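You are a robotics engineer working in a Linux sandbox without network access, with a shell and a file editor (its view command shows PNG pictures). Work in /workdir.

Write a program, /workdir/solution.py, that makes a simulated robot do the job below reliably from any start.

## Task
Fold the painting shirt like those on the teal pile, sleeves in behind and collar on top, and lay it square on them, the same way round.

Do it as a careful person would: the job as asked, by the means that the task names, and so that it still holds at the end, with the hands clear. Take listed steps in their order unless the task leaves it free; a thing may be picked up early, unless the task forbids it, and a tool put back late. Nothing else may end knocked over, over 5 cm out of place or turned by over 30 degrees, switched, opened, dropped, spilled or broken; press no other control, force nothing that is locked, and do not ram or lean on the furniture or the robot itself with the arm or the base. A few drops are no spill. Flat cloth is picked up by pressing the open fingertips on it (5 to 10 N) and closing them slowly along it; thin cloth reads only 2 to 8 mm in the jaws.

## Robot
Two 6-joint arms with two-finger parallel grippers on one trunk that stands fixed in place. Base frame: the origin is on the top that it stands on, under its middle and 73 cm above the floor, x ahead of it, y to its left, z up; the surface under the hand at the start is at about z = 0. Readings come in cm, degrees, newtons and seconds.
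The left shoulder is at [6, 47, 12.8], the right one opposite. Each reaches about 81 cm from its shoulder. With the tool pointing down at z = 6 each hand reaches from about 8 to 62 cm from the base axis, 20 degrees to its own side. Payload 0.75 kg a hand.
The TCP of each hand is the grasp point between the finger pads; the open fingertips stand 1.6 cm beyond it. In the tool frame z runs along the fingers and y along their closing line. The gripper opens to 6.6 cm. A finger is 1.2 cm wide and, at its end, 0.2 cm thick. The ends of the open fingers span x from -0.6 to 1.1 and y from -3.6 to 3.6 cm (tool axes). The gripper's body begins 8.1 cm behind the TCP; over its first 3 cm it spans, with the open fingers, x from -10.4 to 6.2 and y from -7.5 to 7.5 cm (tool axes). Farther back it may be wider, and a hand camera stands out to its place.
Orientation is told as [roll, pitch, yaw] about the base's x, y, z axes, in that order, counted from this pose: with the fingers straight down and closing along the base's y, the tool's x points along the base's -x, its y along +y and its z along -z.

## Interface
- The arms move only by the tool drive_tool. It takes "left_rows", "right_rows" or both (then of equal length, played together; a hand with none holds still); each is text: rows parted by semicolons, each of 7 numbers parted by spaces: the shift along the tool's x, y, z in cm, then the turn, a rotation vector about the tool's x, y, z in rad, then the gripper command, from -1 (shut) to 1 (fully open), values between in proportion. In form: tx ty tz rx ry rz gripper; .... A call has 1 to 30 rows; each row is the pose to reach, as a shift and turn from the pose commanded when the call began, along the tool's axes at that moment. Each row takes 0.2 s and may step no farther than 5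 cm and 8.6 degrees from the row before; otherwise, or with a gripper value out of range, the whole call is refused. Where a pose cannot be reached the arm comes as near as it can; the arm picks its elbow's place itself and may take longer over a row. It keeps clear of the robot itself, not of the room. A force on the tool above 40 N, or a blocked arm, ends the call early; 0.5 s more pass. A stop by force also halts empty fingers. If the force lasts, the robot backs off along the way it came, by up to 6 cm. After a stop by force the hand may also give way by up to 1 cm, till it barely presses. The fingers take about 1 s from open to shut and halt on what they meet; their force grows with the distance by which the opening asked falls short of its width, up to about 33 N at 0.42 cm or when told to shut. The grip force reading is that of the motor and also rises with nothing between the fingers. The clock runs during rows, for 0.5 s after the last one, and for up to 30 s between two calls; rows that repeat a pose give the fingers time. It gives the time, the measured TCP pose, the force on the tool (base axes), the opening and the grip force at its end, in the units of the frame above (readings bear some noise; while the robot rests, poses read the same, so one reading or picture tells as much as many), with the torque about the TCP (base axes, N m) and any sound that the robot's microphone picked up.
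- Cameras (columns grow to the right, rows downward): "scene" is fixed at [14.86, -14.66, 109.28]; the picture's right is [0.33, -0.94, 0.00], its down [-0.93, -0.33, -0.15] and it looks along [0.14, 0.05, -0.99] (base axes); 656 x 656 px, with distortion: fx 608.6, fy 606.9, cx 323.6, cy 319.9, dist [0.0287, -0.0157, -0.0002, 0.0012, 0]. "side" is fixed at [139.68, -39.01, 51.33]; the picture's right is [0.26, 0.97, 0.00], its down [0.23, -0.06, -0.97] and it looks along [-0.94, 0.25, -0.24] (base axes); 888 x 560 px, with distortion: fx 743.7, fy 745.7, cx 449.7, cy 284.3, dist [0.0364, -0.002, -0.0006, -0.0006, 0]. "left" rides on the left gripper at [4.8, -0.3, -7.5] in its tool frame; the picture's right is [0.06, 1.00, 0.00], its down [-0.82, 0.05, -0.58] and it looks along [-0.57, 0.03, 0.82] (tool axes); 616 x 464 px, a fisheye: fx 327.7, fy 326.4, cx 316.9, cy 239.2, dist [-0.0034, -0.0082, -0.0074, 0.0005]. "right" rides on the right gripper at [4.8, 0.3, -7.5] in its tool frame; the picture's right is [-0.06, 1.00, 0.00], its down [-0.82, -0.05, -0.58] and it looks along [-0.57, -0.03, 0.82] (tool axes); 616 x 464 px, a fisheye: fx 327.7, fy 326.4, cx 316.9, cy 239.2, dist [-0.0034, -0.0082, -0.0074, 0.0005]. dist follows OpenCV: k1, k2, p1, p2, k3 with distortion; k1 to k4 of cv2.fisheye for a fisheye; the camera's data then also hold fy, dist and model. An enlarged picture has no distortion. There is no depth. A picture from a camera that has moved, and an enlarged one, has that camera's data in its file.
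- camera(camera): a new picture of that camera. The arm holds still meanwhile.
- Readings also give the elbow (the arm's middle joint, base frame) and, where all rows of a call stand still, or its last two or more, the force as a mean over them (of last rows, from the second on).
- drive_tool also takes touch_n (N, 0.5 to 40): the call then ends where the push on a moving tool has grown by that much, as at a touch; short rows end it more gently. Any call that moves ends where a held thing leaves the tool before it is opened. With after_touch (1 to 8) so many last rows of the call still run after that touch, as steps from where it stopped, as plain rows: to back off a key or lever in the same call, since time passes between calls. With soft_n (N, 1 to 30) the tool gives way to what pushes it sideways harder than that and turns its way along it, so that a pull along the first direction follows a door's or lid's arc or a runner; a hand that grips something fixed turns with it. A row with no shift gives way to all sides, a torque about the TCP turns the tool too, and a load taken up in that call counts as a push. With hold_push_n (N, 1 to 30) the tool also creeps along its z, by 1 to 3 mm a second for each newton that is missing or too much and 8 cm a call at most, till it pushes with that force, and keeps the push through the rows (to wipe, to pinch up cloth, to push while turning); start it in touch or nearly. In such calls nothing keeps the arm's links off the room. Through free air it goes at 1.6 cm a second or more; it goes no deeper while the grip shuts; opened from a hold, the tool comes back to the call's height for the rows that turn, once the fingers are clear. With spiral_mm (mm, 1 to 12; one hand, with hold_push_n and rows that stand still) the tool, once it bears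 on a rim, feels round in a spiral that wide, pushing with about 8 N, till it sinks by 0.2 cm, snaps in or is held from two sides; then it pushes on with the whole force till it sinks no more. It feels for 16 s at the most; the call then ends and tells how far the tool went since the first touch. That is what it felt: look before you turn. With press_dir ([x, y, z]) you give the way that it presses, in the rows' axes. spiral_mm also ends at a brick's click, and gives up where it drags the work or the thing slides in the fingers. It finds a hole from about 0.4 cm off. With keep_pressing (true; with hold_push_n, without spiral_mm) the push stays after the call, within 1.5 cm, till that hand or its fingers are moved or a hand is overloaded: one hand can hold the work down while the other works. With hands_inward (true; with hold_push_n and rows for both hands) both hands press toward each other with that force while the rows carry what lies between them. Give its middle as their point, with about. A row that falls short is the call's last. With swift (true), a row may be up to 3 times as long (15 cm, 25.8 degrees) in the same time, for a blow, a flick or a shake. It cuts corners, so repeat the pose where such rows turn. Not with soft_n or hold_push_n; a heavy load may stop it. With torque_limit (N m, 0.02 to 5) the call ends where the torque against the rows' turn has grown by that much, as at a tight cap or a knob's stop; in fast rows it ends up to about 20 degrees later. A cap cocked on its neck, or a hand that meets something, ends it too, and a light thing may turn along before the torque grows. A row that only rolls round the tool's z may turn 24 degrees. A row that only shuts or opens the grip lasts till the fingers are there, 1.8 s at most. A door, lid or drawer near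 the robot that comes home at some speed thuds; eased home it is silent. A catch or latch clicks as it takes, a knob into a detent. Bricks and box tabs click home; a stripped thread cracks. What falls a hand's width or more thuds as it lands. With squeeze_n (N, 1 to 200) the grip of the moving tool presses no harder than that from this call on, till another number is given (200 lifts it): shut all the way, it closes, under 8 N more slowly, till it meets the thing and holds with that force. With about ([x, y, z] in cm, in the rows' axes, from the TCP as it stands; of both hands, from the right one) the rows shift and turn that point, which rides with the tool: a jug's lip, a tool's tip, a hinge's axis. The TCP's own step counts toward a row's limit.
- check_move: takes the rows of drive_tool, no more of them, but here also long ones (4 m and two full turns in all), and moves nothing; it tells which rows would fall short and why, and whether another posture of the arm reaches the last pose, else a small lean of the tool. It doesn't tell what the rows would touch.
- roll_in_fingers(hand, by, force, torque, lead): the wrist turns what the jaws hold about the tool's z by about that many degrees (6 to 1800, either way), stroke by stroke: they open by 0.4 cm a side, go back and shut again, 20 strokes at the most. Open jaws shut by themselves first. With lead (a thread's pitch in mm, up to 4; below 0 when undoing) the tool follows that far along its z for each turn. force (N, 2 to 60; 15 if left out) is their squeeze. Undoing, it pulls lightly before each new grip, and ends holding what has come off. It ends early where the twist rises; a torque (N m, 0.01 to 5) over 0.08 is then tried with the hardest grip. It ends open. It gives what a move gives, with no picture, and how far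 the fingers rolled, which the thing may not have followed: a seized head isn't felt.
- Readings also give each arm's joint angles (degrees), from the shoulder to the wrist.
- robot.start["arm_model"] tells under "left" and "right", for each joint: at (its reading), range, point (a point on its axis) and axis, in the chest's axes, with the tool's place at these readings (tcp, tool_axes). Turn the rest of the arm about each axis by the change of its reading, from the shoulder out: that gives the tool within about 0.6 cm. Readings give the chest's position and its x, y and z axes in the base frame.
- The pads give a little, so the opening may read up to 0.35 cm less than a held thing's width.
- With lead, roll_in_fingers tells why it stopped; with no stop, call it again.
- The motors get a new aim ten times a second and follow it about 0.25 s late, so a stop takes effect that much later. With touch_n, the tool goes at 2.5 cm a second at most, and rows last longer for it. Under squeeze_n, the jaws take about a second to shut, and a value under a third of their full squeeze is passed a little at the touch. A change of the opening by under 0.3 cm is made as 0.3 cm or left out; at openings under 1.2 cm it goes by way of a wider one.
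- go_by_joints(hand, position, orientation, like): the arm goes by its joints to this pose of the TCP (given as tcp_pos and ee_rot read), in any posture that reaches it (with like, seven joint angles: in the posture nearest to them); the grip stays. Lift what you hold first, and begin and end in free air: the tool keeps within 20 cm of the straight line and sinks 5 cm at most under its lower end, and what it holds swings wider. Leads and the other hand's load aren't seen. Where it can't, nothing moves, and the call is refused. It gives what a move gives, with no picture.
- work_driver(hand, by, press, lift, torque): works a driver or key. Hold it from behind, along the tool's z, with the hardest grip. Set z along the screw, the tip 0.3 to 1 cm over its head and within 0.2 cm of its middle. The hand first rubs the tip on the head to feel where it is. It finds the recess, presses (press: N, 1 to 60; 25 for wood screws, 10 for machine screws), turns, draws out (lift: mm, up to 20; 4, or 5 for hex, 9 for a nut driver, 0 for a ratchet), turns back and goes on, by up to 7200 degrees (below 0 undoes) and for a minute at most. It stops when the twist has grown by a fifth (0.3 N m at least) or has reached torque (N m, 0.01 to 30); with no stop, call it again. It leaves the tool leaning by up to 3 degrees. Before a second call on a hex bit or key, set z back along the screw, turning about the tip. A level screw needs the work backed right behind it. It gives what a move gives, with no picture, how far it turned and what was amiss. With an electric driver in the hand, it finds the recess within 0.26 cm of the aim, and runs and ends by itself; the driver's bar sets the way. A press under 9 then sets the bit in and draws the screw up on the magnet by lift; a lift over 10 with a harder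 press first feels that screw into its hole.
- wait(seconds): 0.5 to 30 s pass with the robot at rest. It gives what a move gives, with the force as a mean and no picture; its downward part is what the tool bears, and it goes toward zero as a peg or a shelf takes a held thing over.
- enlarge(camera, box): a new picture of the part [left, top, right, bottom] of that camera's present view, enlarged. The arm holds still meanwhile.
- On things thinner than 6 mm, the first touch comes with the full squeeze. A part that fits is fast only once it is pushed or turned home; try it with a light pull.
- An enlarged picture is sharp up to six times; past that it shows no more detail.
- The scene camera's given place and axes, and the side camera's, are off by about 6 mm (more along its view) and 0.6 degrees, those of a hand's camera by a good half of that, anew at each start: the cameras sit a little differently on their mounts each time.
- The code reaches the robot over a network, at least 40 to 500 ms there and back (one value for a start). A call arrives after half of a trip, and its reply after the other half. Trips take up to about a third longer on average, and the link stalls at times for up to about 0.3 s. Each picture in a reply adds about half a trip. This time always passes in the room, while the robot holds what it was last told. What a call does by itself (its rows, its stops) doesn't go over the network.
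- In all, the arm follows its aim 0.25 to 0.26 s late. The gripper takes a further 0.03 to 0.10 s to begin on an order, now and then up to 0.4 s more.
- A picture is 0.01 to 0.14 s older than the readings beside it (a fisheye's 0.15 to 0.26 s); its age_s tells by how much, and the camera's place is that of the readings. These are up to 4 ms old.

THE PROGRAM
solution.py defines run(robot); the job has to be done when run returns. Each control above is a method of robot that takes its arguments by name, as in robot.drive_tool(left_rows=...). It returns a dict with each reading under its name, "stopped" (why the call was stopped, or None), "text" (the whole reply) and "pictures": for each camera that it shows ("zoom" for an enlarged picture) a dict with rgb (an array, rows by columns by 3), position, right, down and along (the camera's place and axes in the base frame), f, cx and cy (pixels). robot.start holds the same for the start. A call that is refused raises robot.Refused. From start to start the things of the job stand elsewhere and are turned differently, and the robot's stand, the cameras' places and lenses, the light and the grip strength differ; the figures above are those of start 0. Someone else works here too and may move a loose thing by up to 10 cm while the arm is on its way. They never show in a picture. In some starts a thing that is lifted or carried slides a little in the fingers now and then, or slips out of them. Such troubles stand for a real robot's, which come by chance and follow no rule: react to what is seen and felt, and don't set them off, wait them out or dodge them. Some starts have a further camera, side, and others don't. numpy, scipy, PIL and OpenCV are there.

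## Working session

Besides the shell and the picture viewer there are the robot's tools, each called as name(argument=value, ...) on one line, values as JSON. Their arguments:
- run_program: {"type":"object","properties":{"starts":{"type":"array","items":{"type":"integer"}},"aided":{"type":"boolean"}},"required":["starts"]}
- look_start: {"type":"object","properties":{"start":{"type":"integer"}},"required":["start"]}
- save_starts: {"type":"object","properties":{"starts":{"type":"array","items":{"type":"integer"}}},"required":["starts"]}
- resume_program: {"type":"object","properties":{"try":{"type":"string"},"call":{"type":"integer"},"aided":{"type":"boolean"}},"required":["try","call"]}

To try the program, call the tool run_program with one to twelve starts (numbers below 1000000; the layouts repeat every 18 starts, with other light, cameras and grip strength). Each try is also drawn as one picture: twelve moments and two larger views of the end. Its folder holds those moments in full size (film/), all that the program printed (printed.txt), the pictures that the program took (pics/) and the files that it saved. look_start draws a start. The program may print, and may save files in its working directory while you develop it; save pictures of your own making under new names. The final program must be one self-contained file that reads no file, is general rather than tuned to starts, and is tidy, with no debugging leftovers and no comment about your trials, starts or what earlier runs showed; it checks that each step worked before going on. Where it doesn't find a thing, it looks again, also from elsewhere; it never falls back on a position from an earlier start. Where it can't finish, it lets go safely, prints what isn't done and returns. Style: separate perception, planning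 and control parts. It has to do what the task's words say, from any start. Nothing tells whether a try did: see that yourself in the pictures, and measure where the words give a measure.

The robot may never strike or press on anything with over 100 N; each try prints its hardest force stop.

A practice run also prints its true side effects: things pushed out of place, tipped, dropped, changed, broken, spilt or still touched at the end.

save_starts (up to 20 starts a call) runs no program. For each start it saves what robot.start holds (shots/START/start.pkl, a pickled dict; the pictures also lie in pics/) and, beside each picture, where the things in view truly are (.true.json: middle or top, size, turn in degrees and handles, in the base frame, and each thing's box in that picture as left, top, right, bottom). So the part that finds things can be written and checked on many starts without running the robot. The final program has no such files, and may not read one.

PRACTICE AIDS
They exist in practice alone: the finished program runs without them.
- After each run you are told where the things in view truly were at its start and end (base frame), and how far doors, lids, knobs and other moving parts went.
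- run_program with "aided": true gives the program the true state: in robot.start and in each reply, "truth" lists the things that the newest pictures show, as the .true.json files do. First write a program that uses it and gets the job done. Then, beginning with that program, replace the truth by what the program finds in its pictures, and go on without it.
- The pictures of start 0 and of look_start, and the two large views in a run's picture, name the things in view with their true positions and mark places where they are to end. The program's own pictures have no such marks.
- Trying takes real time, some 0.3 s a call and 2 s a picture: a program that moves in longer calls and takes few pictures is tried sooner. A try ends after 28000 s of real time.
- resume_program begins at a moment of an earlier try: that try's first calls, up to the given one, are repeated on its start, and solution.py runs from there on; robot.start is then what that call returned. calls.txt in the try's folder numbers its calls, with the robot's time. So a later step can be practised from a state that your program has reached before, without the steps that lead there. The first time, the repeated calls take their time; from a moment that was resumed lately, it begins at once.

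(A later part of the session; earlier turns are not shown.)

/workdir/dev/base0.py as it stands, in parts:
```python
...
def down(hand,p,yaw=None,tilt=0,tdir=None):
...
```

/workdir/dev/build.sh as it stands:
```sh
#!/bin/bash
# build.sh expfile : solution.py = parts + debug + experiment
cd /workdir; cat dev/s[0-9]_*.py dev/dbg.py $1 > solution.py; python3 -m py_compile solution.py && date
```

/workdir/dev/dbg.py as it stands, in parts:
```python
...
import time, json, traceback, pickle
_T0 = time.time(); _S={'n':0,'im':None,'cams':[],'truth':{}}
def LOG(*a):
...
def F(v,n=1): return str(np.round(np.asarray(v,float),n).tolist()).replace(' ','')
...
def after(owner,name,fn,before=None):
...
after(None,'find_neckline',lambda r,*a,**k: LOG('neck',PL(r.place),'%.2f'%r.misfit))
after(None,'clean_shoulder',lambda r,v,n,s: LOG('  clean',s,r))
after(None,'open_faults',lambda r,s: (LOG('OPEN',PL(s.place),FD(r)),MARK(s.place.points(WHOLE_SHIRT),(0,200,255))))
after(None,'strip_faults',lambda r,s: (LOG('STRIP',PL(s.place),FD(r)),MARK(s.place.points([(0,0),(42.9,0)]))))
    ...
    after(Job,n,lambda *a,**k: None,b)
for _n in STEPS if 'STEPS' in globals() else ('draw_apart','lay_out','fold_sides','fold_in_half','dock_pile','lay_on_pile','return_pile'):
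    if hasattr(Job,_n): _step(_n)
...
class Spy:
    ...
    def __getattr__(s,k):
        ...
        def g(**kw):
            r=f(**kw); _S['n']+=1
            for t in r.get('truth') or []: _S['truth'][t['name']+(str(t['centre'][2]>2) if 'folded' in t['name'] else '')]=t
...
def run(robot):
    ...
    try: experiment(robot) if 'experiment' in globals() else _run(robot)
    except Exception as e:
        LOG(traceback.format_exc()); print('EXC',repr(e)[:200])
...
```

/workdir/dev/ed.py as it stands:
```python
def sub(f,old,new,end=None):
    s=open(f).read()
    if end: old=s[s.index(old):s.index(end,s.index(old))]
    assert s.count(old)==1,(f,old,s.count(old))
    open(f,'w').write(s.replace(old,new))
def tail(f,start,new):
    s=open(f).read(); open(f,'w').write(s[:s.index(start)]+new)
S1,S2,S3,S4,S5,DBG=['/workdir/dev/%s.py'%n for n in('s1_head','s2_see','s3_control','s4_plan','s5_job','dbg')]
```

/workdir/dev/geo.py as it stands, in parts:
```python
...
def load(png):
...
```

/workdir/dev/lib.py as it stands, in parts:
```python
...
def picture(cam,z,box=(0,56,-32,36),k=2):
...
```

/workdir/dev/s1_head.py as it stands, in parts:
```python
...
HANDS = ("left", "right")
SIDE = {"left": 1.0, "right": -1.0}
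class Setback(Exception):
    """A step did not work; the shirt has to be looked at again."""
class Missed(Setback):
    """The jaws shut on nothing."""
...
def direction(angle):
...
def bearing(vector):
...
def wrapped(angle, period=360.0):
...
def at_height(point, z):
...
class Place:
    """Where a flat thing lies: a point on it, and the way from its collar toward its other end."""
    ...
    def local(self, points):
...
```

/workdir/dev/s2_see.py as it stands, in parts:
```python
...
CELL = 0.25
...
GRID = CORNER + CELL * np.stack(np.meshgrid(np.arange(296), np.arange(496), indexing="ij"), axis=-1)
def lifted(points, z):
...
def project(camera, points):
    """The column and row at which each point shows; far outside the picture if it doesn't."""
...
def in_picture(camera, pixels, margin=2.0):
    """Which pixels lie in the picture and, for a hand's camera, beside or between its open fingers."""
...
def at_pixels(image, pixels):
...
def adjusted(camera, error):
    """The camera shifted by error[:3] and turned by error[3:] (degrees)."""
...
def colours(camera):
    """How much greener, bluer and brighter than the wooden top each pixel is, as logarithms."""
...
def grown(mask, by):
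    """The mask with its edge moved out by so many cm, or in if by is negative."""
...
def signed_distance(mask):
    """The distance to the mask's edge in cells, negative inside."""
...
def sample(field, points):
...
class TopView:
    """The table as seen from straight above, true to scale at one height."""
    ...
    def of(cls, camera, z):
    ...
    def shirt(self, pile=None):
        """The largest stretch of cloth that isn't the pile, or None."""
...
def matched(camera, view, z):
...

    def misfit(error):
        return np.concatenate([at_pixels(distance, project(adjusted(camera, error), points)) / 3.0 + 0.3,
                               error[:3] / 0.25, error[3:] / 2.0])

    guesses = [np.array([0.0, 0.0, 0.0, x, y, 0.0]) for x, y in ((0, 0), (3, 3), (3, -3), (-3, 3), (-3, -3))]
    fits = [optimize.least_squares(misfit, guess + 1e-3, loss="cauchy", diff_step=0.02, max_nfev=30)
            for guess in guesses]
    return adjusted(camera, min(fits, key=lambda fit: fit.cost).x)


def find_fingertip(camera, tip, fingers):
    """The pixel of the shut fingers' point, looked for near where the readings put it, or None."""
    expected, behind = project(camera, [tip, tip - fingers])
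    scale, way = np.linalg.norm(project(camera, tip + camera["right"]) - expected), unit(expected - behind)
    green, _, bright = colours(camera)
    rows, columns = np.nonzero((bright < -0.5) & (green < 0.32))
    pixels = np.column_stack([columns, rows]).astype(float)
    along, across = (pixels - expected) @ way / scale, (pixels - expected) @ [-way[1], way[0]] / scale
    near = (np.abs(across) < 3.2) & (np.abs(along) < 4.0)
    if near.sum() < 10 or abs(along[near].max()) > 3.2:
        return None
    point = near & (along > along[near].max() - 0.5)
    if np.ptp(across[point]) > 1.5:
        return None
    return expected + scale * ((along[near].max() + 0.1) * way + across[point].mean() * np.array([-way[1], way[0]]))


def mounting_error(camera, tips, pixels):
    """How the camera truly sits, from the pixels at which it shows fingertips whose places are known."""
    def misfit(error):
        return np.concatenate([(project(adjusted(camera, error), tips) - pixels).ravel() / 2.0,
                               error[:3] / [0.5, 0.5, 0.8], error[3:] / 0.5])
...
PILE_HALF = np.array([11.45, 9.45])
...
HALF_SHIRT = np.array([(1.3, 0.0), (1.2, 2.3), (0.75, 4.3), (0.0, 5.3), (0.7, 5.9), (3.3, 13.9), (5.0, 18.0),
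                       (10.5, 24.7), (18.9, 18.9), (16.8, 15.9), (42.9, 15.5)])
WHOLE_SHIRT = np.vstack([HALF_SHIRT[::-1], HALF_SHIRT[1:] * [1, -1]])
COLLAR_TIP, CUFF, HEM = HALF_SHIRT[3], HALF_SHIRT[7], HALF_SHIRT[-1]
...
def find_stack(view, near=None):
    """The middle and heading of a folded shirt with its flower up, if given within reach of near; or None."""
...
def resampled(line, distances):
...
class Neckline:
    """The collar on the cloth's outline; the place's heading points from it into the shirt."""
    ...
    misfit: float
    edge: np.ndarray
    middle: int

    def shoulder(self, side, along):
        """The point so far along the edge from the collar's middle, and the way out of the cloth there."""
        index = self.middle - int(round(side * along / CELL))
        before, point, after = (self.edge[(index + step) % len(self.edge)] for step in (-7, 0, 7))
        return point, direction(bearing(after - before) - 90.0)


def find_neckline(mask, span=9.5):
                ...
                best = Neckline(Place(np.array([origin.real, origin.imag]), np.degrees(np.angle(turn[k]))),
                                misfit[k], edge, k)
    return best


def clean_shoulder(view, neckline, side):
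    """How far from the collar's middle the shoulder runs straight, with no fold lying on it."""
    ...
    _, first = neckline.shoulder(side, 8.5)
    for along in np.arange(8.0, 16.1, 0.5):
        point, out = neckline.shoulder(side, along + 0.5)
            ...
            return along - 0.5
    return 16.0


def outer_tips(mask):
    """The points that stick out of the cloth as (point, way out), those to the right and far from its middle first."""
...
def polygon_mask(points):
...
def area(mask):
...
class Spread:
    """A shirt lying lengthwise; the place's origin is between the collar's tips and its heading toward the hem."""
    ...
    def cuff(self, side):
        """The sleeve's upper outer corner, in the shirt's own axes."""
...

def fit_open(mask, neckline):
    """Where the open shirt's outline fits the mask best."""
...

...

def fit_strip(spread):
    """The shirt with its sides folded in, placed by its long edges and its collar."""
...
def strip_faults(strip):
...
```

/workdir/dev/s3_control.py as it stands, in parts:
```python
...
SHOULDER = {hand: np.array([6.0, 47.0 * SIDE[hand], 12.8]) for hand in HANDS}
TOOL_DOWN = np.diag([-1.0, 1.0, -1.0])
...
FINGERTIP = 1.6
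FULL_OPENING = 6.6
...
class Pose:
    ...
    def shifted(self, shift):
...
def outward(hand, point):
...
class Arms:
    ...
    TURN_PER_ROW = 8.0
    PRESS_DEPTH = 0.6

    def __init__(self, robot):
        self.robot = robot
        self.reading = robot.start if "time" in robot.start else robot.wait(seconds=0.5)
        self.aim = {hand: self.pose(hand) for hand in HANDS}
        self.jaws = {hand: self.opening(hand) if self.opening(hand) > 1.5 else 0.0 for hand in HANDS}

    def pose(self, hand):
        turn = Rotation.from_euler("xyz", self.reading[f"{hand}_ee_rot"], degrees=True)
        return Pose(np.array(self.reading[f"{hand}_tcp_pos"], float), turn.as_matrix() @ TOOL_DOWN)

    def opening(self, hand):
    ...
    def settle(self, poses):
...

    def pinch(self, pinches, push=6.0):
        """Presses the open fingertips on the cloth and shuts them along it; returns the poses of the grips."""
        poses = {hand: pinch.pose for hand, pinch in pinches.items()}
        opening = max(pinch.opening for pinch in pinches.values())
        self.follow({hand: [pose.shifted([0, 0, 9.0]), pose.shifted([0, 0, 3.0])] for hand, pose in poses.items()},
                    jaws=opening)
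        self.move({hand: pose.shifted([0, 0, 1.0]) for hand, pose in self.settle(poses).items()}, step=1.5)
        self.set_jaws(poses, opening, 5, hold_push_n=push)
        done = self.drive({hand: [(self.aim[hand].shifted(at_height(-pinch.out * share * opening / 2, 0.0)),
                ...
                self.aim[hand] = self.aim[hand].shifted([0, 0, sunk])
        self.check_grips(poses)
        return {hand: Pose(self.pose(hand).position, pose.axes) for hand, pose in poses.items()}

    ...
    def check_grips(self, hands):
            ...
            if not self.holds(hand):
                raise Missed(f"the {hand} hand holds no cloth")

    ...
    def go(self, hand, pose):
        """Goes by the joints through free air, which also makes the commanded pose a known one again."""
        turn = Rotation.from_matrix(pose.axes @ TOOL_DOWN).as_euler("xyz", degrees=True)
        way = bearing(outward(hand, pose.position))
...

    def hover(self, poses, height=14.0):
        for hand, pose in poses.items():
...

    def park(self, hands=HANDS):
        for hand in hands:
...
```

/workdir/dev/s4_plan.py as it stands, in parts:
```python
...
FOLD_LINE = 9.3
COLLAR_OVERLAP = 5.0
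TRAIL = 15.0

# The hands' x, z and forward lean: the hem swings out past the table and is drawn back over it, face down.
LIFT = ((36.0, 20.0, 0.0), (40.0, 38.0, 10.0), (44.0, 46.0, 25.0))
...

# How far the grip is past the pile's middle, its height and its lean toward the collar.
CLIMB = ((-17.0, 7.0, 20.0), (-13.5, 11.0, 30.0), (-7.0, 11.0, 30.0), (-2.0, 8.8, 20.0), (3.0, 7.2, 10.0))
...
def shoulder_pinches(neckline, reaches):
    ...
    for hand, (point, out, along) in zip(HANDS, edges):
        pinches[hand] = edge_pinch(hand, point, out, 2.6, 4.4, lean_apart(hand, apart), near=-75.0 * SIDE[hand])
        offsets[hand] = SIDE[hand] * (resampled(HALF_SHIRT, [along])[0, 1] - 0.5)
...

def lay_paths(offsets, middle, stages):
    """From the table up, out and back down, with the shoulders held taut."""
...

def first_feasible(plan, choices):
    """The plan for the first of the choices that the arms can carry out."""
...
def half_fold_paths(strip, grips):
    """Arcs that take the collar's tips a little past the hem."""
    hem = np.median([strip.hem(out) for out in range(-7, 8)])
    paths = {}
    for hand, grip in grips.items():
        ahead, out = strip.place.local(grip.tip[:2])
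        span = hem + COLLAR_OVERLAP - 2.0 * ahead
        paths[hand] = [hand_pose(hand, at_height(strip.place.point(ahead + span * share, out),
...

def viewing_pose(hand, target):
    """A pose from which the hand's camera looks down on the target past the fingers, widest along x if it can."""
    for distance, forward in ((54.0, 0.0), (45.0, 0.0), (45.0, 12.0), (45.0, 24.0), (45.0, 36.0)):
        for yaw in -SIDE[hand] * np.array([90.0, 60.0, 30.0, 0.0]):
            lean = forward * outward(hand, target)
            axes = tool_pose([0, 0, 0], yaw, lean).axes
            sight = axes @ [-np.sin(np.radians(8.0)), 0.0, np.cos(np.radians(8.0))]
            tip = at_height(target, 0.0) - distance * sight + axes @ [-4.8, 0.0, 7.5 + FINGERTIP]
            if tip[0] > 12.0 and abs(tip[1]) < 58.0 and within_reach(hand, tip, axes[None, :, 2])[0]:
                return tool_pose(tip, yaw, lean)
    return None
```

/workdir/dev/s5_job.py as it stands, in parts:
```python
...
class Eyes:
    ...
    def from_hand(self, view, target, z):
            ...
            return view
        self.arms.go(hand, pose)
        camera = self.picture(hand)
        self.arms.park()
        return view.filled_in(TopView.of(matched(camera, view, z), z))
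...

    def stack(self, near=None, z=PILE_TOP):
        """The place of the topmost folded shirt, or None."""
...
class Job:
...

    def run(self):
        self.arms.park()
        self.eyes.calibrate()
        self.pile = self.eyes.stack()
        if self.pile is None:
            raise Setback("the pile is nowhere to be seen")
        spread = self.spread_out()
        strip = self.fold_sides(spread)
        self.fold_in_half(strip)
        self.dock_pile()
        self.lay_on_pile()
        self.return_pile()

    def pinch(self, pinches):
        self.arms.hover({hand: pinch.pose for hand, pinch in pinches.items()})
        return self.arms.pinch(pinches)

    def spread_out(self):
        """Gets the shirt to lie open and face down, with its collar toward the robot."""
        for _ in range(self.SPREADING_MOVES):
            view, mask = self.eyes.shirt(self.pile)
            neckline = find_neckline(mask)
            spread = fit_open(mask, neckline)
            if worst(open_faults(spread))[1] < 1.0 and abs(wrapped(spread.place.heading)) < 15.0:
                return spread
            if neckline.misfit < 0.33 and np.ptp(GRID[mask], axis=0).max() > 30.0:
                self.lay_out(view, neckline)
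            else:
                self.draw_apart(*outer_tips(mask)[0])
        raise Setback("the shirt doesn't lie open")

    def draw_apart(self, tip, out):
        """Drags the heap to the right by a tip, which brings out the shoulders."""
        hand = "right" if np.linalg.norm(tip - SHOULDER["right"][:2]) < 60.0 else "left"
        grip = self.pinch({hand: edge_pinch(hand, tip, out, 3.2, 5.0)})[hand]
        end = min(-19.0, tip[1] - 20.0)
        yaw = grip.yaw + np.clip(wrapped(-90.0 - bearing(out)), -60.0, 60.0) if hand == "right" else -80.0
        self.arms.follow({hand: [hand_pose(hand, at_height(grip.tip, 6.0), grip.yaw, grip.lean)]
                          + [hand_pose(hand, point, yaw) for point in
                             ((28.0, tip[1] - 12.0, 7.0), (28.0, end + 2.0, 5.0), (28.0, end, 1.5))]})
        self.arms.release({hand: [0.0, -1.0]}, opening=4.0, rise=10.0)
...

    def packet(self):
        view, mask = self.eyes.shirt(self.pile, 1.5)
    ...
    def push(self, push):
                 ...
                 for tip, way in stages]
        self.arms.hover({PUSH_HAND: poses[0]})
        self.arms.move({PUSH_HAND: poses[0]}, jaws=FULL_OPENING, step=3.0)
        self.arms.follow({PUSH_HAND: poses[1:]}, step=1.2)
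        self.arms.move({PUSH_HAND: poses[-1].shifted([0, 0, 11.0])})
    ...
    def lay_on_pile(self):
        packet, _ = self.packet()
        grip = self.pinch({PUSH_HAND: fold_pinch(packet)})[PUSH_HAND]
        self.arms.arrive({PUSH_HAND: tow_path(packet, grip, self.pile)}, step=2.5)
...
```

View /workdir/dev/m1.png

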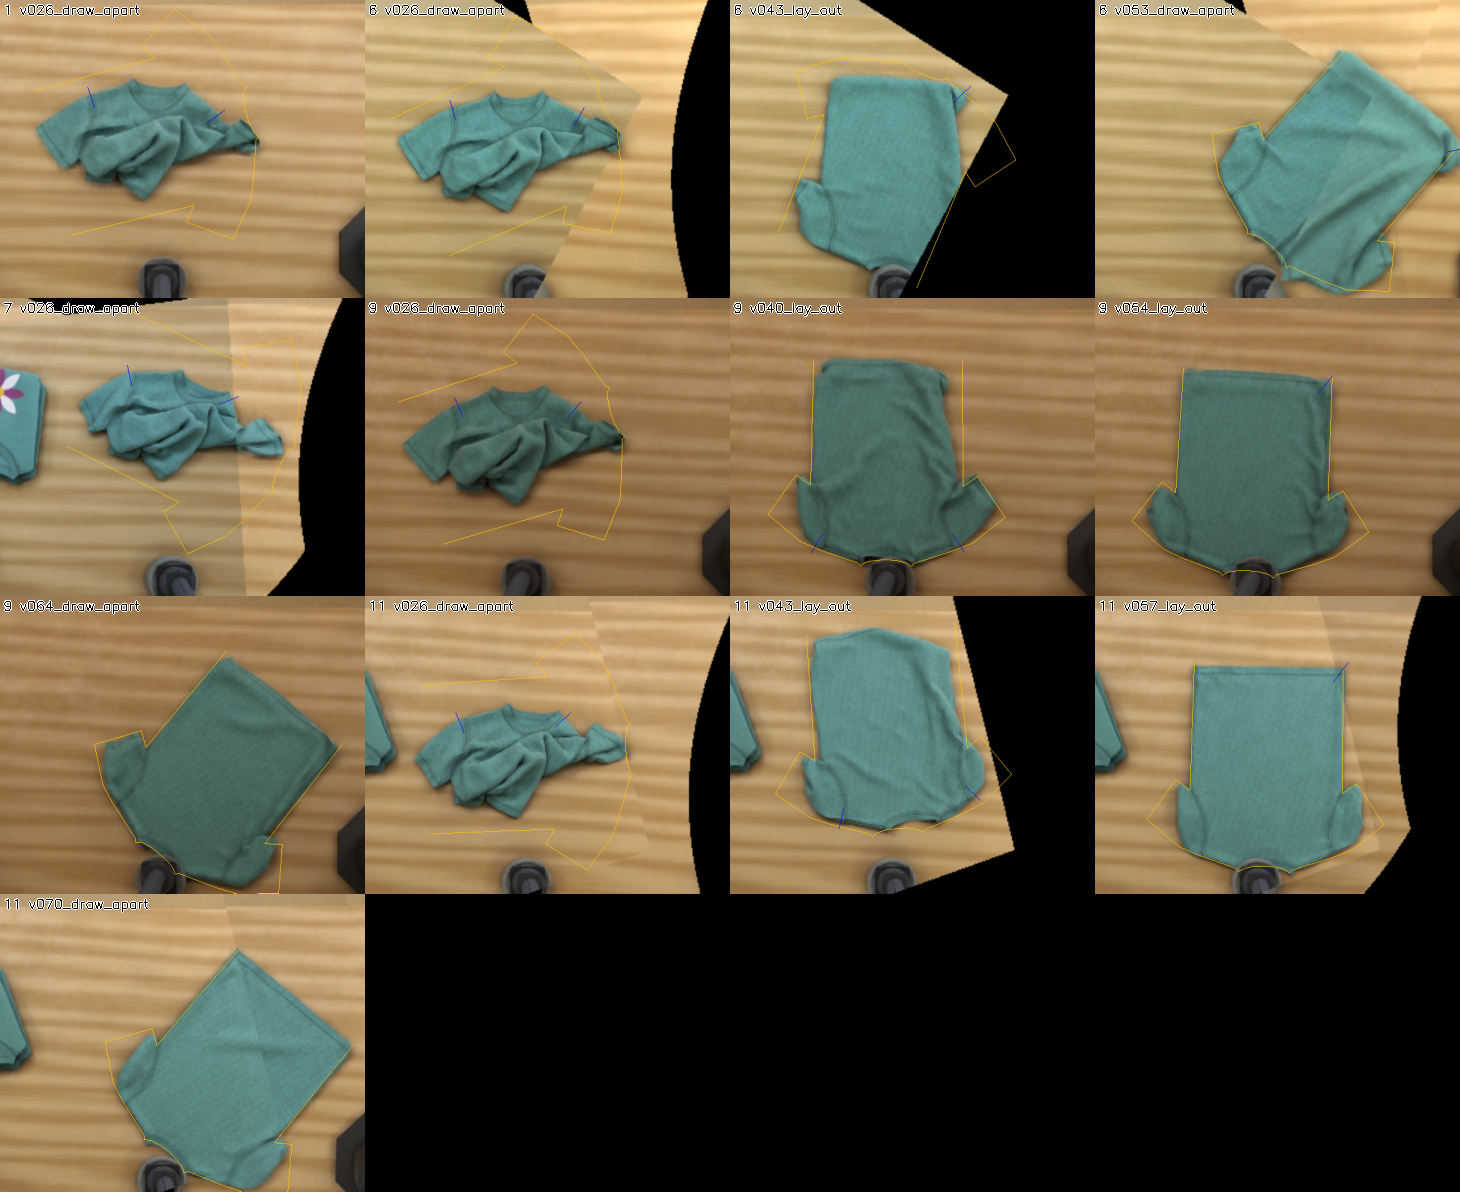

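```bash
cd /workdir/dev; python3 - <<'E'
from ed import *
# ---- perception
sub(S2,"    def misfit(error):\n        return np.concatenate([at_pixels(distance",'''    def misfit(error):
        off = at_pixels(distance, project(adjusted(camera, error), points)) / 3.0 + 0.3
        return np.concatenate([np.arcsinh(off) / np.sqrt(1.0 + np.abs(off) / 4.0) * np.sqrt(60.0 / len(points)),
                               error[:3] / 0.4, error[3:] / 2.5])

    guesses = [np.array([0.0, 0.0, 0.0, x, y, 0.0]) for x, y in ((0, 0), (3, 3), (3, -3), (-3, 3), (-3, -3))]
    fits = [optimize.least_squares(misfit, guess, max_nfev=30,
                                   jac=lambda error: optimize.approx_fprime(error, misfit, 0.05))
            for guess in guesses]
    return adjusted(camera, min(fits, key=lambda fit: fit.cost).x)


def edge_shift(camera, mask, around, z, reach=3.5):
    """By how much the cloth under the fingers, as the hand's camera shows it, lies off the mask."""
    steps = CELL * np.arange(-28, 29)
    near = np.stack(np.meshgrid(steps, steps, indexing="ij"), axis=-1)
    pixels = project(camera, lifted(around + near, z))
    green, blue, bright = (at_pixels(channel, pixels) for channel in colours(camera))
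    table = (np.abs(green) < 0.16) & (blue < 0.25) & (bright > -0.8)
    shown = (((green > 0.32) & (blue > 0.4)).astype(float) - table) * in_picture(camera, pixels)
    shown *= np.exp(-np.sum(near ** 2, axis=-1) / 40.0) * CELL ** 2
    steps = CELL * np.arange(-28 - int(reach / CELL), 29 + int(reach / CELL))
    wide = np.stack(np.meshgrid(steps, steps, indexing="ij"), axis=-1)
    known = np.tanh(-CELL * sample(signed_distance(mask), around + wide) / 0.3)
    score = cv2.matchTemplate(known.astype(np.float32), shown.astype(np.float32), cv2.TM_CCORR)
    shifts = -wide[28:-28, 28:-28]
    best = np.argmax(score - 0.3 * np.sum(shifts ** 2, axis=-1))
    return shifts.reshape(-1, 2)[best]


''',"def find_fingertip")
sub(S2,"    edge: np.ndarray\n    middle: int",'''    edge: np.ndarray

    def shoulder(self, side, along):
        """The point so far along the edge from the collar's middle, and the way out of the cloth there."""
        root = self.place.points(resampled(HALF_SHIRT, [8.0])[0] * [1, side])
        index = np.argmin(np.linalg.norm(self.edge - root, axis=1)) - int(round(side * (along - 8.0) / CELL))
''',"        before, point, after")
sub(S2,"misfit[k], edge, k)","misfit[k], edge)")
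sub(S2,"def fit_open(",'''def fit_open(view, mask, neckline):
    """Where the open shirt's outline fits the mask best."""
    distance, visible = CELL * signed_distance(mask), grown(view.seen, -1.0)
    model = resampled(np.vstack([WHOLE_SHIRT, WHOLE_SHIRT[:1]]), np.arange(0.0, 172.0, 1.0))
    weight = np.where(np.abs(model[:, 1]) > 16.5, 0.2, np.where(model[:, 0] > 42.0, 0.4, 1.0))

    def misfit(guess):
        points = Place(guess[:2], guess[2]).points(model)
        return weight * sample(distance, points) * (0.2 + 0.8 * sample(visible, points))

    middle = GRID[mask].mean(axis=0)
    guesses = [[*middle - 21.0 * direction(heading), heading]
               for heading in (bearing(middle - neckline.place.origin), 0.0, 60.0, 120.0, 180.0, -120.0, -60.0)]
    fits = [optimize.least_squares(misfit, guess, loss="soft_l1", f_scale=0.5, x_scale=[1.0, 1.0, 3.0], max_nfev=30,
                                   jac=lambda guess: optimize.approx_fprime(guess, misfit, 0.1))
            for guess in guesses]
    best = min(fits, key=lambda fit: fit.cost).x
    return Spread(Place(best[:2], wrapped(best[2])), mask)


def open_faults(view, spread):
    """What keeps the shirt from lying open, as shares of what can be put up with; the cuffs may be tucked under."""
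    whole = polygon_mask(spread.place.points(WHOLE_SHIRT))
    ahead, out = np.moveaxis(spread.place.local(GRID), -1, 0)
    hem = max(np.median([spread.hem(left) for left in range(-12, 13, 2)]), HEM[0] - 3.5)
    missing = grown(whole, -1.0) & ~spread.mask & view.seen & (np.abs(out) < HEM[1]) & (ahead < hem - 1.0)
    return {"body": area(missing) / 12.0,
            "sleeves": max(CUFF[1] - side * spread.cuff(side)[1] for side in (1, -1)) / 6.5,
            "beyond": area(spread.mask & ~grown(whole, 1.5)) / 30.0}


''',"def fit_strip")
# ---- control
sub(S3,"        self.aim = {hand: self.pose(hand) for hand in HANDS}\n","        self.offset = {hand: np.zeros(3) for hand in HANDS}\n        self.aim = {hand: self.pose(hand) for hand in HANDS}\n")
sub(S3,"""        return Pose(np.array(self.reading[f"{hand}_tcp_pos"], float), turn.as_matrix() @ TOOL_DOWN)
""","""        return Pose(self.reading[f"{hand}_tcp_pos"] - self.offset[hand], turn.as_matrix() @ TOOL_DOWN)

    def register(self, hand, shift):
        \"\"\"Notes by how much this hand's readings are off from the top view, where it now works.\"\"\"
        self.aim[hand] = self.aim[hand].shifted(self.offset[hand] - at_height(shift, 0.0))
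        self.offset[hand] = at_height(shift, 0.0)
""")
sub(S3,"    def pinch(self, pinches, push=6.0):",'''    def pinch(self, pinches, push=6.0):
        """Presses the open fingertips on the cloth and shuts them along it; returns the poses of the grips."""
        poses = {hand: pinch.pose for hand, pinch in pinches.items()}
        opening = max(pinch.opening for pinch in pinches.values())
        self.move({hand: at_level(pose, self.aim[hand]) for hand, pose in poses.items()}, step=1.5, jaws=opening)
        self.move({hand: pose.shifted([0, 0, 1.0]) for hand, pose in self.settle(poses).items()}, step=1.5)
'''.replace("at_level(pose, self.aim[hand])","pose.shifted([0, 0, self.LOOK_HEIGHT])"),"        self.set_jaws(poses, opening, 5")
sub(S3,"    PRESS_DEPTH = 0.6\n","    PRESS_DEPTH = 0.6\n    LOOK_HEIGHT = 3.5\n")
sub(S3,"        self.check_grips(poses)\n",'''        if not all(map(self.holds, poses)):
            raise Missed("the jaws shut on nothing")
''')
sub(S3,"""                raise Missed(f"the {hand} hand holds no cloth")""","""                raise Setback(f"the cloth has slipped out of the {hand} hand")""")
sub(S3,"        turn = Rotation.from_matrix(pose.axes @ TOOL_DOWN)","        self.register(hand, (0.0, 0.0))\n        turn = Rotation.from_matrix(pose.axes @ TOOL_DOWN)")
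sub(S3,"    def hover(",'''    def hover(self, poses, height, jaws=FULL_OPENING):
        """Brings the hands over the poses, and down to that height above them."""
        for hand, pose in poses.items():
            self.go(hand, hand_pose(hand, at_height(pose.tip, 14.0), pose.yaw, pose.lean))
        self.follow({hand: [pose.shifted([0, 0, height + 5.0]), pose.shifted([0, 0, height])]
                     for hand, pose in poses.items()}, step=3.0, jaws=jaws)

''',"    def park(")
# ---- planning
sub(S4,"# The hands' x, z and forward lean",'''# The hands' x, z, forward lean and slack: the hem swings out and is drawn back over the table, face down.
LIFT = ((36.0, 20.0, 0.0, 0.0), (40.0, 38.0, 10.0, 0.0), (44.0, 46.0, 25.0, 0.0))
SWING = ((52.0, 41.0, 50.0, 0.0), (56.0, 39.0, 85.0, 0.0), (56.0, 35.0, 80.0, 0.0), (46.0, 31.0, 80.0, 0.0),
         (34.0, 20.0, 70.0, 0.0))
LANDING = ((26.0, 11.0, 35.0, 0.0), (22.0, 7.5, 20.0, 1.5), (18.5, 3.5, 10.0, 3.5), (16.5, 1.3, 5.0, 4.0),
           (12.3, 1.0, 0.0, 0.0))

''',"# How far the grip is past")
sub(S4,"def lay_paths(",'''def lay_paths(offsets, middle, stages, beyond=0.0):
    """The stages as poses of the hands that hold the shoulders; a little slack lets the sleeves land outward."""
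    apart = offsets["left"] - offsets["right"]
    return {hand: [hand_pose(hand, [x + beyond * (z < 12.0), middle + offset - SIDE[hand] * slack, z],
                             -90.0 * SIDE[hand],
                             lean_apart(hand, apart - 2 * slack) * np.cos(np.radians(lean)) + [lean, 0.0])
                   for x, z, lean, slack in stages]
            for hand, offset in offsets.items()}


''',"def first_feasible")
sub(S4,"COLLAR_OVERLAP = 5.0","HALF_FOLD_LINE = 24.0")
sub(S4,"    hem = np.median([strip.hem(out) for out in range(-7, 8)])\n","")
sub(S4,"span = hem + COLLAR_OVERLAP - 2.0 * ahead","span = 2.0 * (HALF_FOLD_LINE - ahead)")
sub(S4,"out, 2.6, 4.4,","out, 2.7, 4.6,")
tail(S4,"def viewing_pose(",'''def viewing_pose(hand, target):
    """A pose from which the hand's camera looks down on the target past the fingers, widest along x if it can."""
    choices = [(np.hypot(x, y) + 0.3 * turn - 0.8 * distance, -SIDE[hand] * (90.0 - turn), (x, y), distance)
               for x in range(-36, 37, 9) for y in range(-36, 37, 9) for turn in (0, 30, 60, 90)
               for distance in (54.0, 46.0, 38.0)]
    for _, yaw, lean, distance in sorted(choices):
        axes = tool_pose([0, 0, 0], yaw, lean).axes
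        sight = axes @ [-np.sin(np.radians(8.0)), 0.0, np.cos(np.radians(8.0))]
        tip = at_height(target, 0.0) - distance * sight + axes @ [-4.8, 0.0, 7.5 + FINGERTIP]
        if tip[0] > 14.0 and abs(tip[1]) < 58.0 and within_reach(hand, tip + [-1.0, 0.0, 0.5], axes[None, :, 2])[0]:
            return tool_pose(tip, yaw, lean)
    return None
''')
# ---- job
sub(S5,"    def stack(self, near=None",'''    def aim_at(self, poses, mask, z=0.3):
        """Brings the hands close over the poses, and lets their own cameras tell where the cloth's edge is."""
        self.arms.hover(poses, self.arms.LOOK_HEIGHT)
        for hand, pose in poses.items():
            self.arms.register(hand, edge_shift(self.picture(hand), mask, pose.tip[:2], z))

    def stack(self, near=None''')
sub(S5,"    def run(self):",'''    def run(self):
        self.arms.park()
        self.eyes.calibrate()
        self.pile = self.eyes.stack()
        if self.pile is None:
            raise Setback("the pile is nowhere to be seen")
        place = self.spread_out()
        for own in HANDS:
            self.retried(self.fold_side, place, own)
        self.retried(self.fold_in_half, place)
        self.dock_pile()
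        self.retried(self.lay_on_pile)
        self.return_pile()

    def retried(self, step, *arguments):
        """Does the step, anew if its pinch takes no cloth."""
        for _ in range(3):
            try:
                return step(*arguments)
            except Missed:
                self.let_go()
        raise Setback("the jaws take no cloth")

    def let_go(self):
        """Sets down whatever is held, drawing it out on the table, and lifts the open hands."""
        held = [hand for hand in HANDS if self.arms.holds(hand) and self.arms.pose(hand).tip[2] > 12.0]
        if len(held) == 1:
            self.lift_off([OTHER[held[0]]])
            self.arms.park([OTHER[held[0]]])
        if held:
            start = 14.0 if len(held) == 2 else -8.0
            self.arms.follow({hand: [hand_pose(hand, point, -90.0 * SIDE[hand]) for point in (
                (36.0, SIDE[hand] * start, min(self.arms.pose(hand).tip[2], 36.0)), (30.0, SIDE[hand] * 15.0, 2.0))]
                for hand in held})
        self.lift_off(HANDS)

    def lift_off(self, hands):
        self.arms.set_jaws(hands, 4.0, 2)
        low = [hand for hand in hands if self.arms.aim[hand].tip[2] < 13.0]
        if low:
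            self.arms.move({hand: self.arms.aim[hand].shifted([0, 0, 9.0]) for hand in low}, step=2.5)

    def pinch(self, pinches, mask, z=0.3):
        self.eyes.aim_at({hand: pinch.pose for hand, pinch in pinches.items()}, mask, z)
        return self.arms.pinch(pinches)

    def spread_out(self):
        """Gets the shirt to lie open and face down, with its collar toward the robot; returns its place."""
        for _ in range(self.SPREADING_MOVES):
            view, mask = self.eyes.shirt(self.pile)
            neckline = find_neckline(mask)
            spread = fit_open(view, mask, neckline)
            faults = open_faults(view, spread)
            if worst(faults)[1] < 1.0 and ready_to_fold(spread.place):
                return spread.place
            if neckline.misfit > 0.28 and faults["body"] < 6.0:
                neckline = Neckline(spread.place, 0.0, neckline.edge)
            try:
                if neckline.misfit < 0.31:
                    self.lay_out(view, mask, neckline)
                else:
                    self.draw_apart(mask, *outer_tips(mask)[0])
            except Setback as setback:
                print(f"Spreading anew: {setback}")
                self.let_go()
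        raise Setback("the shirt doesn't lie open")

    def draw_apart(self, mask, tip, out):
        """Drags the heap to the right by a tip, which brings out the shoulders."""
        hand = "right" if np.linalg.norm(tip - SHOULDER["right"][:2]) < 60.0 else "left"
        grip = self.pinch({hand: edge_pinch(hand, tip, out, 3.0, 5.0)}, mask)[hand]
        end = min(-19.0, tip[1] - 20.0)
        yaw = grip.yaw + np.clip(wrapped(-90.0 - bearing(out)), -60.0, 60.0) if hand == "right" else -80.0
        self.arms.follow({hand: [hand_pose(hand, at_height(grip.tip, 6.0), grip.yaw, grip.lean)]
                          + [hand_pose(hand, point, yaw) for point in
                             ((28.0, tip[1] - 12.0, 7.0), (28.0, end + 2.0, 5.0), (28.0, end, 1.5))]})
        self.arms.release({hand: [0.0, -1.0]}, opening=4.0, rise=10.0)

    def lay_out(self, view, mask, neckline):
        """Lifts the shirt by its shoulders and lays it down again; farther off if it is held too narrowly."""
        reaches = {side: clean_shoulder(view, neckline, side) for side in (1, -1)}
        wide = min(reaches.values()) >= 14.5
        pinches, offsets = shoulder_pinches(neckline, reaches)
        grips = self.pinch(pinches, mask)
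        corners = self.pile.points(PILE_HALF * [[-1, -1], [0, -1]])
        middle = np.clip(corners[:, 1].min() - 29.0, -3.0, 0.0)
        self.arms.follow({hand: [hand_pose(hand, at_height(grips[hand].tip, 8.0), grips[hand].yaw, grips[hand].lean)]
                          + path for hand, path in lay_paths(offsets, middle, LIFT).items()})
        self.arms.check_grips(HANDS)
        self.arms.follow(lay_paths(offsets, middle, SWING + LANDING, 0.0 if wide else 3.0), step=3.0)
        self.arms.release({hand: [-3.0, 2.4 * SIDE[hand]] for hand in HANDS}, opening=2.6)

    def fold_side(self, place, own):
        spread = Spread(place, self.eyes.shirt(self.pile)[1])
        grips = self.pinch(side_pinches(spread, own), spread.mask)
        self.arms.arrive(side_fold_paths(place, own, grips, 1.3 if own == "left" else 1.6), step=2.5)
        self.arms.check_grips(HANDS)
        self.arms.release({hand: [0.0, -2.0 * SIDE[own]] @ place.axes for hand in HANDS})

    def fold_in_half(self, place):
        strip = fit_strip(Spread(place, self.eyes.shirt(self.pile)[1]))
        strip_faults(strip)
        grips = self.pinch(collar_pinches(strip), strip.mask)
        self.arms.arrive(half_fold_paths(strip, grips), step=2.5)
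        self.arms.check_grips(HANDS)
        self.arms.release({hand: [3.0, 0.6 * SIDE[hand]] @ strip.place.axes for hand in HANDS})

''',"    def packet(self):")
sub(S5,"""        self.arms.hover({PUSH_HAND: poses[0]})
        self.arms.move({PUSH_HAND: poses[0]}, jaws=FULL_OPENING, step=3.0)
""","""        self.arms.hover({PUSH_HAND: poses[0]}, 0.0)
""")
sub(S5,"""        packet, _ = self.packet()
        grip = self.pinch({PUSH_HAND: fold_pinch(packet)})""","""        packet, mask = self.packet()
        grip = self.pinch({PUSH_HAND: fold_pinch(packet)}, mask, 1.5)""")
sub(S5,"""        self.arms.go(hand, pose)
        camera = self.picture(hand)""","""        self.arms.go(hand, pose)
        self.arms.set_jaws([hand], FULL_OPENING)
        camera = self.picture(hand)""")
sub(S4,"def first_feasible",'''def ready_to_fold(place):
    return abs(place.heading) < 10.0 and 1.0 < place.origin[0] < 8.5 and abs(place.origin[1] + 1.0) < 5.0


def first_feasible''')
sub(S2,"np.arange(8.0, 16.1, 0.5)","np.arange(8.0, 17.1, 0.5)")
sub(S2,"    return 16.0\n","    return 17.0\n")
sub(DBG,"lambda r,s: (LOG('OPEN'","lambda r,v,s: (LOG('OPEN'")
sub(DBG,"'fold_sides','fold_in_half'","'fold_side','let_go','fold_in_half'")
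sub(DBG,"after(None,'clean_shoulder'","after(None,'edge_shift',lambda r,*a,**k: LOG('  shift',F(r,2)))\nafter(None,'clean_shoulder'")
sub(DBG,"            r=f(**kw); _S['n']+=1","            if time.time()-_T0>_LIMIT: raise KeyboardInterrupt\n            r=f(**kw); _S['n']+=1")
sub(DBG,"_T0 = time.time();","_LIMIT=2400; _T0 = time.time();")
sub(DBG,"    except Exception as e:","    except BaseException as e:")
E
cat > t4.py <<'E'
from lib import *
import re
ims=[]
for s in (0,2,3,5,9,10,11):
    for f in sorted(glob.glob('/workdir/runs/042_start%d/pics/*scene.png'%s))[4:9]:
        t=time.time(); c=load(f); v=TopView.of(c,0.5); m=v.shirt(find_stack(TopView.of(c,4.2))); n=find_neckline(m); sp=fit_open(v,m,n); fa=open_faults(v,sp)
        if n.misfit>0.28 and fa['body']<6: n=Neckline(sp.place,0,n.edge)
        print(s,f[-13:-10],'%.2f'%n.misfit,sp.place.origin.round(1),round(sp.place.heading),{k:round(float(x),1) for k,x in fa.items()},[float(clean_shoulder(v,n,k)) for k in (1,-1)],'%.1fs'%(time.time()-t))
for h,t in (('right',(16,-14)),('right',(8,-20)),('right',(30,-15)),('left',(35,48)),('left',(41,52)),('left',(20,20)),('right',(48,-20))): t0=time.time(); q=viewing_pose(h,np.array(t,float)); print(q.tip.round(),round(q.yaw),q.lean.round(),time.time()-t0)
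lay_paths({'left':15.5,'right':-15.5},-3,LIFT+SWING+LANDING); lay_paths({'left':15.5,'right':-6.5},0,LIFT+SWING+LANDING,3)
E
python3 t4.py
```

```text
0 021 0.41 [ 9.3 53.5] -7 {'body': 49.9, 'sleeves': 6.4, 'beyond': 9.0} [9.5, 9.5] 0.2s
0 034 0.18 [40.9 21. ] -124 {'body': 38.7, 'sleeves': 1.6, 'beyond': 0.0} [14.0, 17.0] 0.2s
0 053 0.00 [2.8 2.4] -3 {'body': 1.4, 'sleeves': 1.0, 'beyond': 0.0} [13.5, 17.0] 0.2s
0 065 0.00 [6.2 3.2] -41 {'body': 1.6, 'sleeves': 1.0, 'beyond': 0.0} [17.0, 7.5] 0.2s
0 077 0.24 [ 12.7 -16.2] -54 {'body': 1.4, 'sleeves': 0.8, 'beyond': 0.0} [17.0, 17.0] 0.2s
2 020 0.44 [26.4 22.5] -120 {'body': 60.6, 'sleeves': 2.1, 'beyond': 0.0} [11.5, 7.5] 0.2s
2 032 0.22 [ 29.7 -26.2] 122 {'body': 45.0, 'sleeves': 3.5, 'beyond': 0.0} [8.0, 17.0] 0.2s
2 051 0.22 [11.5  3.7] 5 {'body': 8.4, 'sleeves': 1.0, 'beyond': 0.0} [17.0, 10.5] 0.2s
2 069 0.14 [ 9.  -0.4] 4 {'body': 0.0, 'sleeves': 0.7, 'beyond': 0.0} [17.0, 17.0] 0.2s
2 087 0.27 [3.6 0.1] -1 {'body': 0.0, 'sleeves': 0.5, 'beyond': 0.0} [13.5, 17.0] 0.2s
3 020 0.42 [-7.1 44.3] -10 {'body': 46.7, 'sleeves': 5.4, 'beyond': 6.9} [15.5, 9.0] 0.2s
3 032 0.22 [32.8 18.2] -125 {'body': 48.6, 'sleeves': 2.2, 'beyond': 0.7} [7.5, 17.0] 0.2s
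3 051 0.24 [ 9.3 -2.8] 4 {'body': 2.4, 'sleeves': 1.0, 'beyond': 0.0} [17.0, 16.0] 0.2s
3 069 0.00 [ 3.2 -2.8] 0 {'body': 0.0, 'sleeves': 0.9, 'beyond': 0.0} [17.0, 17.0] 0.2s
3 087 0.00 [ 3.7 -4.7] 4 {'body': 0.0, 'sleeves': 0.7, 'beyond': 0.0} [17.0, 17.0] 0.2s
5 020 0.43 [ 31.8 -13.1] 82 {'body': 64.8, 'sleeves': 2.4, 'beyond': 0.0} [9.0, 7.5] 0.2s
5 033 0.24 [ 40.1 -20.4] 128 {'body': 48.5, 'sleeves': 2.1, 'beyond': 0.1} [7.5, 17.0] 0.2s
5 052 0.23 [11.9 -2.6] 5 {'body': 2.4, 'sleeves': 0.9, 'beyond': 0.0} [17.0, 16.0] 0.2s
5 070 0.00 [ 3.1 -2. ] 0 {'body': 0.2, 'sleeves': 0.5, 'beyond': 0.0} [17.0, 17.0] 0.2s
5 082 0.00 [ 5.9 -0.7] -39 {'body': 0.0, 'sleeves': 0.7, 'beyond': 0.0} [17.0, 9.5] 0.2s
9 020 0.32 [-0.6 43.9] 11 {'body': 57.0, 'sleeves': 6.0, 'beyond': 8.5} [9.5, 10.0] 0.2s
9 033 0.19 [38.6 20.8] -124 {'body': 41.7, 'sleeves': 1.9, 'beyond': 0.0} [13.5, 17.0] 0.2s
9 051 0.21 [3.9 1.2] -1 {'body': 4.4, 'sleeves': 1.0, 'beyond': 0.0} [16.0, 17.0] 0.2s
9 069 0.00 [2.  1.6] -3 {'body': 0.2, 'sleeves': 0.8, 'beyond': 0.0} [17.0, 17.0] 0.2s
9 081 0.00 [5.3 1. ] -38 {'body': 0.1, 'sleeves': 0.9, 'beyond': 0.0} [17.0, 17.0] 0.2s
10 020 0.44 [39.8 10.3] 178 {'body': 64.2, 'sleeves': 2.1, 'beyond': 0.0} [8.5, 7.5] 0.2s
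10 033 0.18 [ 34.8 -19.3] 129 {'body': 43.8, 'sleeves': 2.7, 'beyond': 0.0} [7.5, 17.0] 0.2s
10 052 0.23 [8.6 0.8] 2 {'body': 3.1, 'sleeves': 1.3, 'beyond': 0.0} [17.0, 12.5] 0.2s
10 070 0.19 [10.4  1. ] -2 {'body': 2.3, 'sleeves': 1.1, 'beyond': 0.0} [17.0, 12.5] 0.2s
10 088 0.28 [10.8 -0.4] 4 {'body': 2.6, 'sleeves': 0.7, 'beyond': 0.0} [17.0, 16.5] 0.2s
11 021 0.46 [33.1 10.6] 172 {'body': 63.2, 'sleeves': 2.9, 'beyond': 0.0} [9.5, 7.5] 0.2s
11 034 0.22 [ 26.7 -15.7] -179 {'body': 40.4, 'sleeves': 3.1, 'beyond': 15.4} [7.5, 17.0] 0.2s
11 057 0.23 [10.8 -1.4] 5 {'body': 3.5, 'sleeves': 0.9, 'beyond': 0.0} [17.0, 15.5] 0.2s
11 075 0.00 [ 2.3 -1.9] 0 {'body': 0.3, 'sleeves': 1.0, 'beyond': 0.0} [16.5, 17.0] 0.2s
11 090 0.17 [ 5.1 -0.5] -39 {'body': 0.0, 'sleeves': 1.0, 'beyond': 0.0} [17.0, 10.0] 0.2s
[ 16. -14.  29.] 90 [0. 0.] 0.002687215805053711
[ 17. -20.  27.] 90 [-18.   0.] 0.005030155181884766
[ 30. -15.  29.] 90 [0. 0.] 0.002548694610595703
[35. 48. 29.] -90 [0. 0.] 0.0025501251220703125
[41. 52. 29.] -90 [0. 0.] 0.002453327178955078
[20. 20. 29.] -90 [0. 0.] 0.0024459362030029297
[ 42. -27.  35.] 90 [9. 9.] 0.0035789012908935547
```

```bash
cd /workdir/dev; python3 - <<'E'
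from ed import *
sub(S4,"- 0.8 * distance","- 1.6 * distance")
sub(DBG,"after(None,'edge_shift',lambda r,*a,**k: LOG('  shift',F(r,2)))",'''def _shift(r,cam,mask,around,z):
    LOG('  shift',F(r,2)); st=np.arange(7,-7,-0.07); near=np.stack(np.meshgrid(st,st,indexing='ij'),-1); px=project(cam,lifted(around+near,z))
    im=cv2.remap(np.ascontiguousarray(cam['rgb'][...,::-1]),px[...,0].astype('f4'),px[...,1].astype('f4'),cv2.INTER_LINEAR); im[~in_picture(cam,px)]//=2
    for d,c in ((0*r,(255,0,0)),(r,(0,0,255))):
        m=(sample(mask,around+near-d)>0.5).astype('u1'); im[cv2.dilate(m,np.ones((2,2),'u1'))>m]=c
    cv2.imwrite('w%03d_%s.png'%(_S['n'],_S.get('step','')),im)
after(None,'edge_shift',_shift)''')
E
cat > exp.py <<'E'
def experiment(robot):
    j=Job(robot); j.arms.park(); j.pile=j.eyes.stack(); view,mask=j.eyes.shirt(j.pile); n=find_neckline(mask); sp=fit_open(view,mask,n)
    for p in (side_pinches(sp,'left'),side_pinches(sp,'right'),shoulder_pinches(n,{1:17,-1:17})[0]):
        j.eyes.aim_at({h:q.pose for h,q in p.items()},mask); j.lift_off(HANDS); j.arms.park()
    robot.wait(seconds=0.5)
E
cd ..; dev/build.sh dev/exp.py
```

```text
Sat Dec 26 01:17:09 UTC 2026
```

resume_program(try="029_start0", call=24, aided=true)

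```text
start 0: the program ran to its end; ended at 105 s after 32 calls; force stops 0; side effects: none; picture: runs/043_start0/film.png
truly, at the start (base frame, cm): teal painting shirt middle [31.2, 23.9, 3.2], its own corners (two of the hem, then the upper outer ends) [[23.6, 21.7, 0.1], [30.5, 24.1, 0.1], [38.2, 15.3, 0.1], [24.2, 30.2, 0.1]], the middle of its top edge [39.9, 23.5, 0.5], 20% lying open; folded teal shirt middle [34.0, 47.7, 3.1], turned 104.0 degrees; folded teal shirt middle [33.0, 46.5, 1.0], turned 101.0 degrees
truly, at the end (base frame, cm): teal painting shirt middle [24.7, 1.6, 0.4], its own corners (two of the hem, then the upper outer ends) [[47.2, 16.2, 0.2], [46.3, -14.1, 0.3], [17.0, -18.7, 1.1], [14.7, 25.3, 0.5]], the middle of its top edge [6.1, 1.3, 0.2], 95% lying open; folded teal shirt middle [34.0, 47.7, 3.1], turned 104.0 degrees; folded teal shirt middle [33.0, 46.5, 1.0], turned 101.0 degrees
```

```bash
cd /workdir; grep -v "drive #" runs/043_start0/log.txt | cut -c1-200; python3 dev/mont.py dev/m1.png 6 240 runs/043_start0/w*.png; python3 dev/mont.py dev/m2.png 3 480 $(ls runs/043_start0/pics/*{left,right}.png | sort | tail -n 6); python3 - <<'E'
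import cv2,numpy as np
a,b=cv2.imread('dev/m1.png'),cv2.imread('dev/m2.png'); cv2.imwrite('dev/m1.png',np.vstack([a,b]))
E
```

```text
stack [34.3,49.2,15.2] true ['[33.0,46.5,11.0]', '[34.0,47.7,14.0]']
look #4 area 1450 true mid[24.7,1.6,0.4] corners[[47.3,16.1,0.2],[46.3,-14.1,0.3],[17.0,-18.7,1.1],[14.7,25.3,0.5]] neck[6.1,1.3,0.2] top2.4 open0.95
neck [4.9,3.0,-2.2] 0.17
  shift [-0.0,-2.0]
  shift [1.0,-2.0]
  shift [0.5,-2.0]
  shift [-0.25,-3.25]
  shift [0.25,-1.5]
  shift [-0.75,-1.0]
END #32 real 92
```

View /workdir/dev/m1.png

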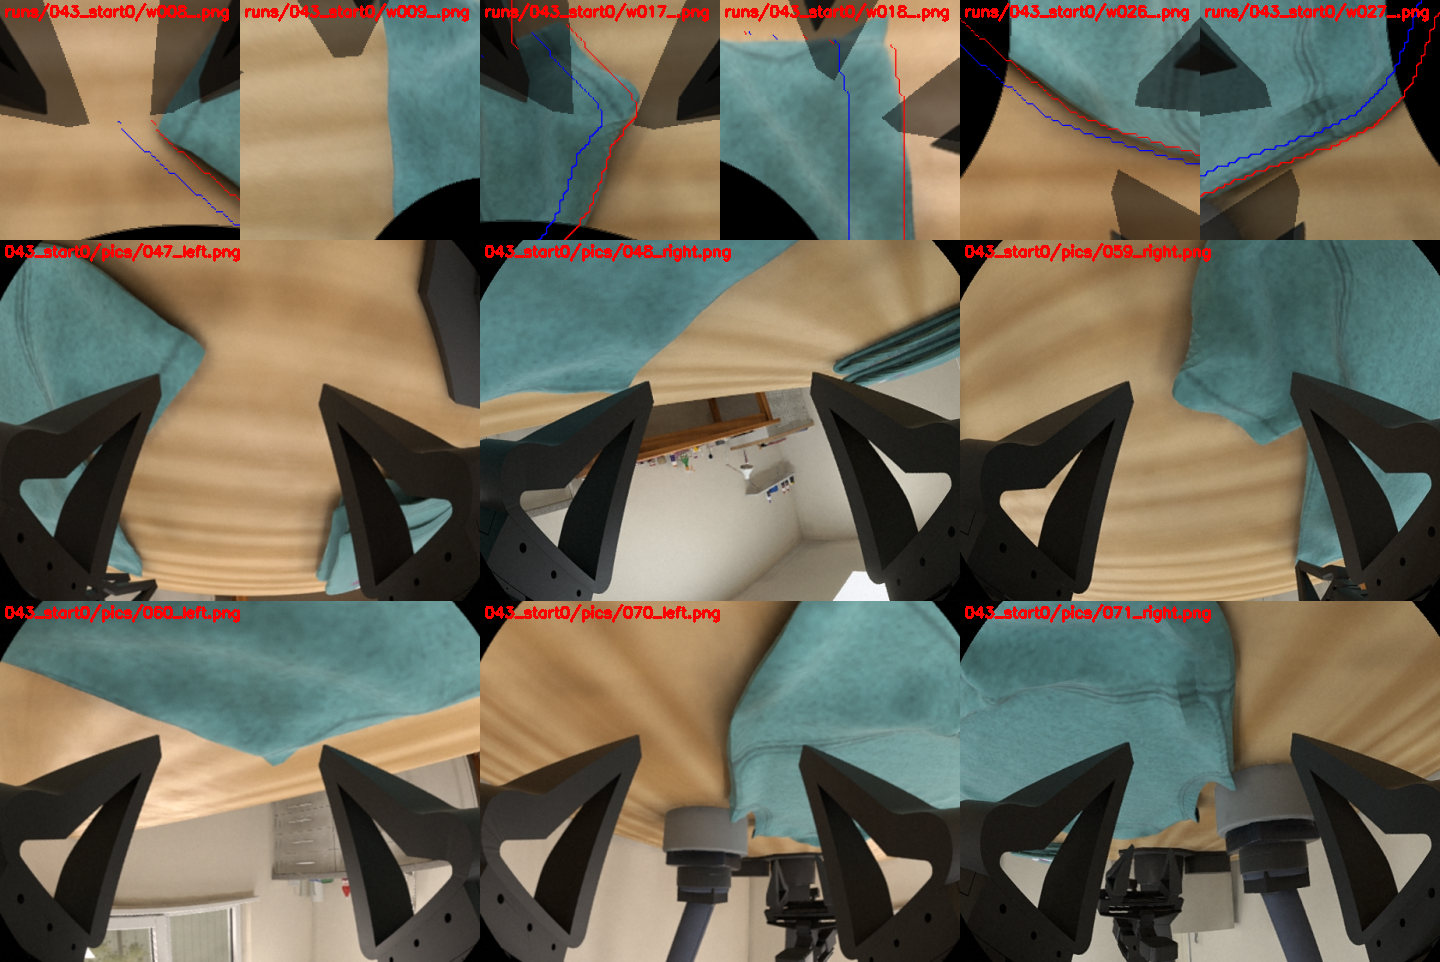

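```bash
cd /workdir; dev/build.sh dev/none.py
```

```text
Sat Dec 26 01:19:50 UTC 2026
```

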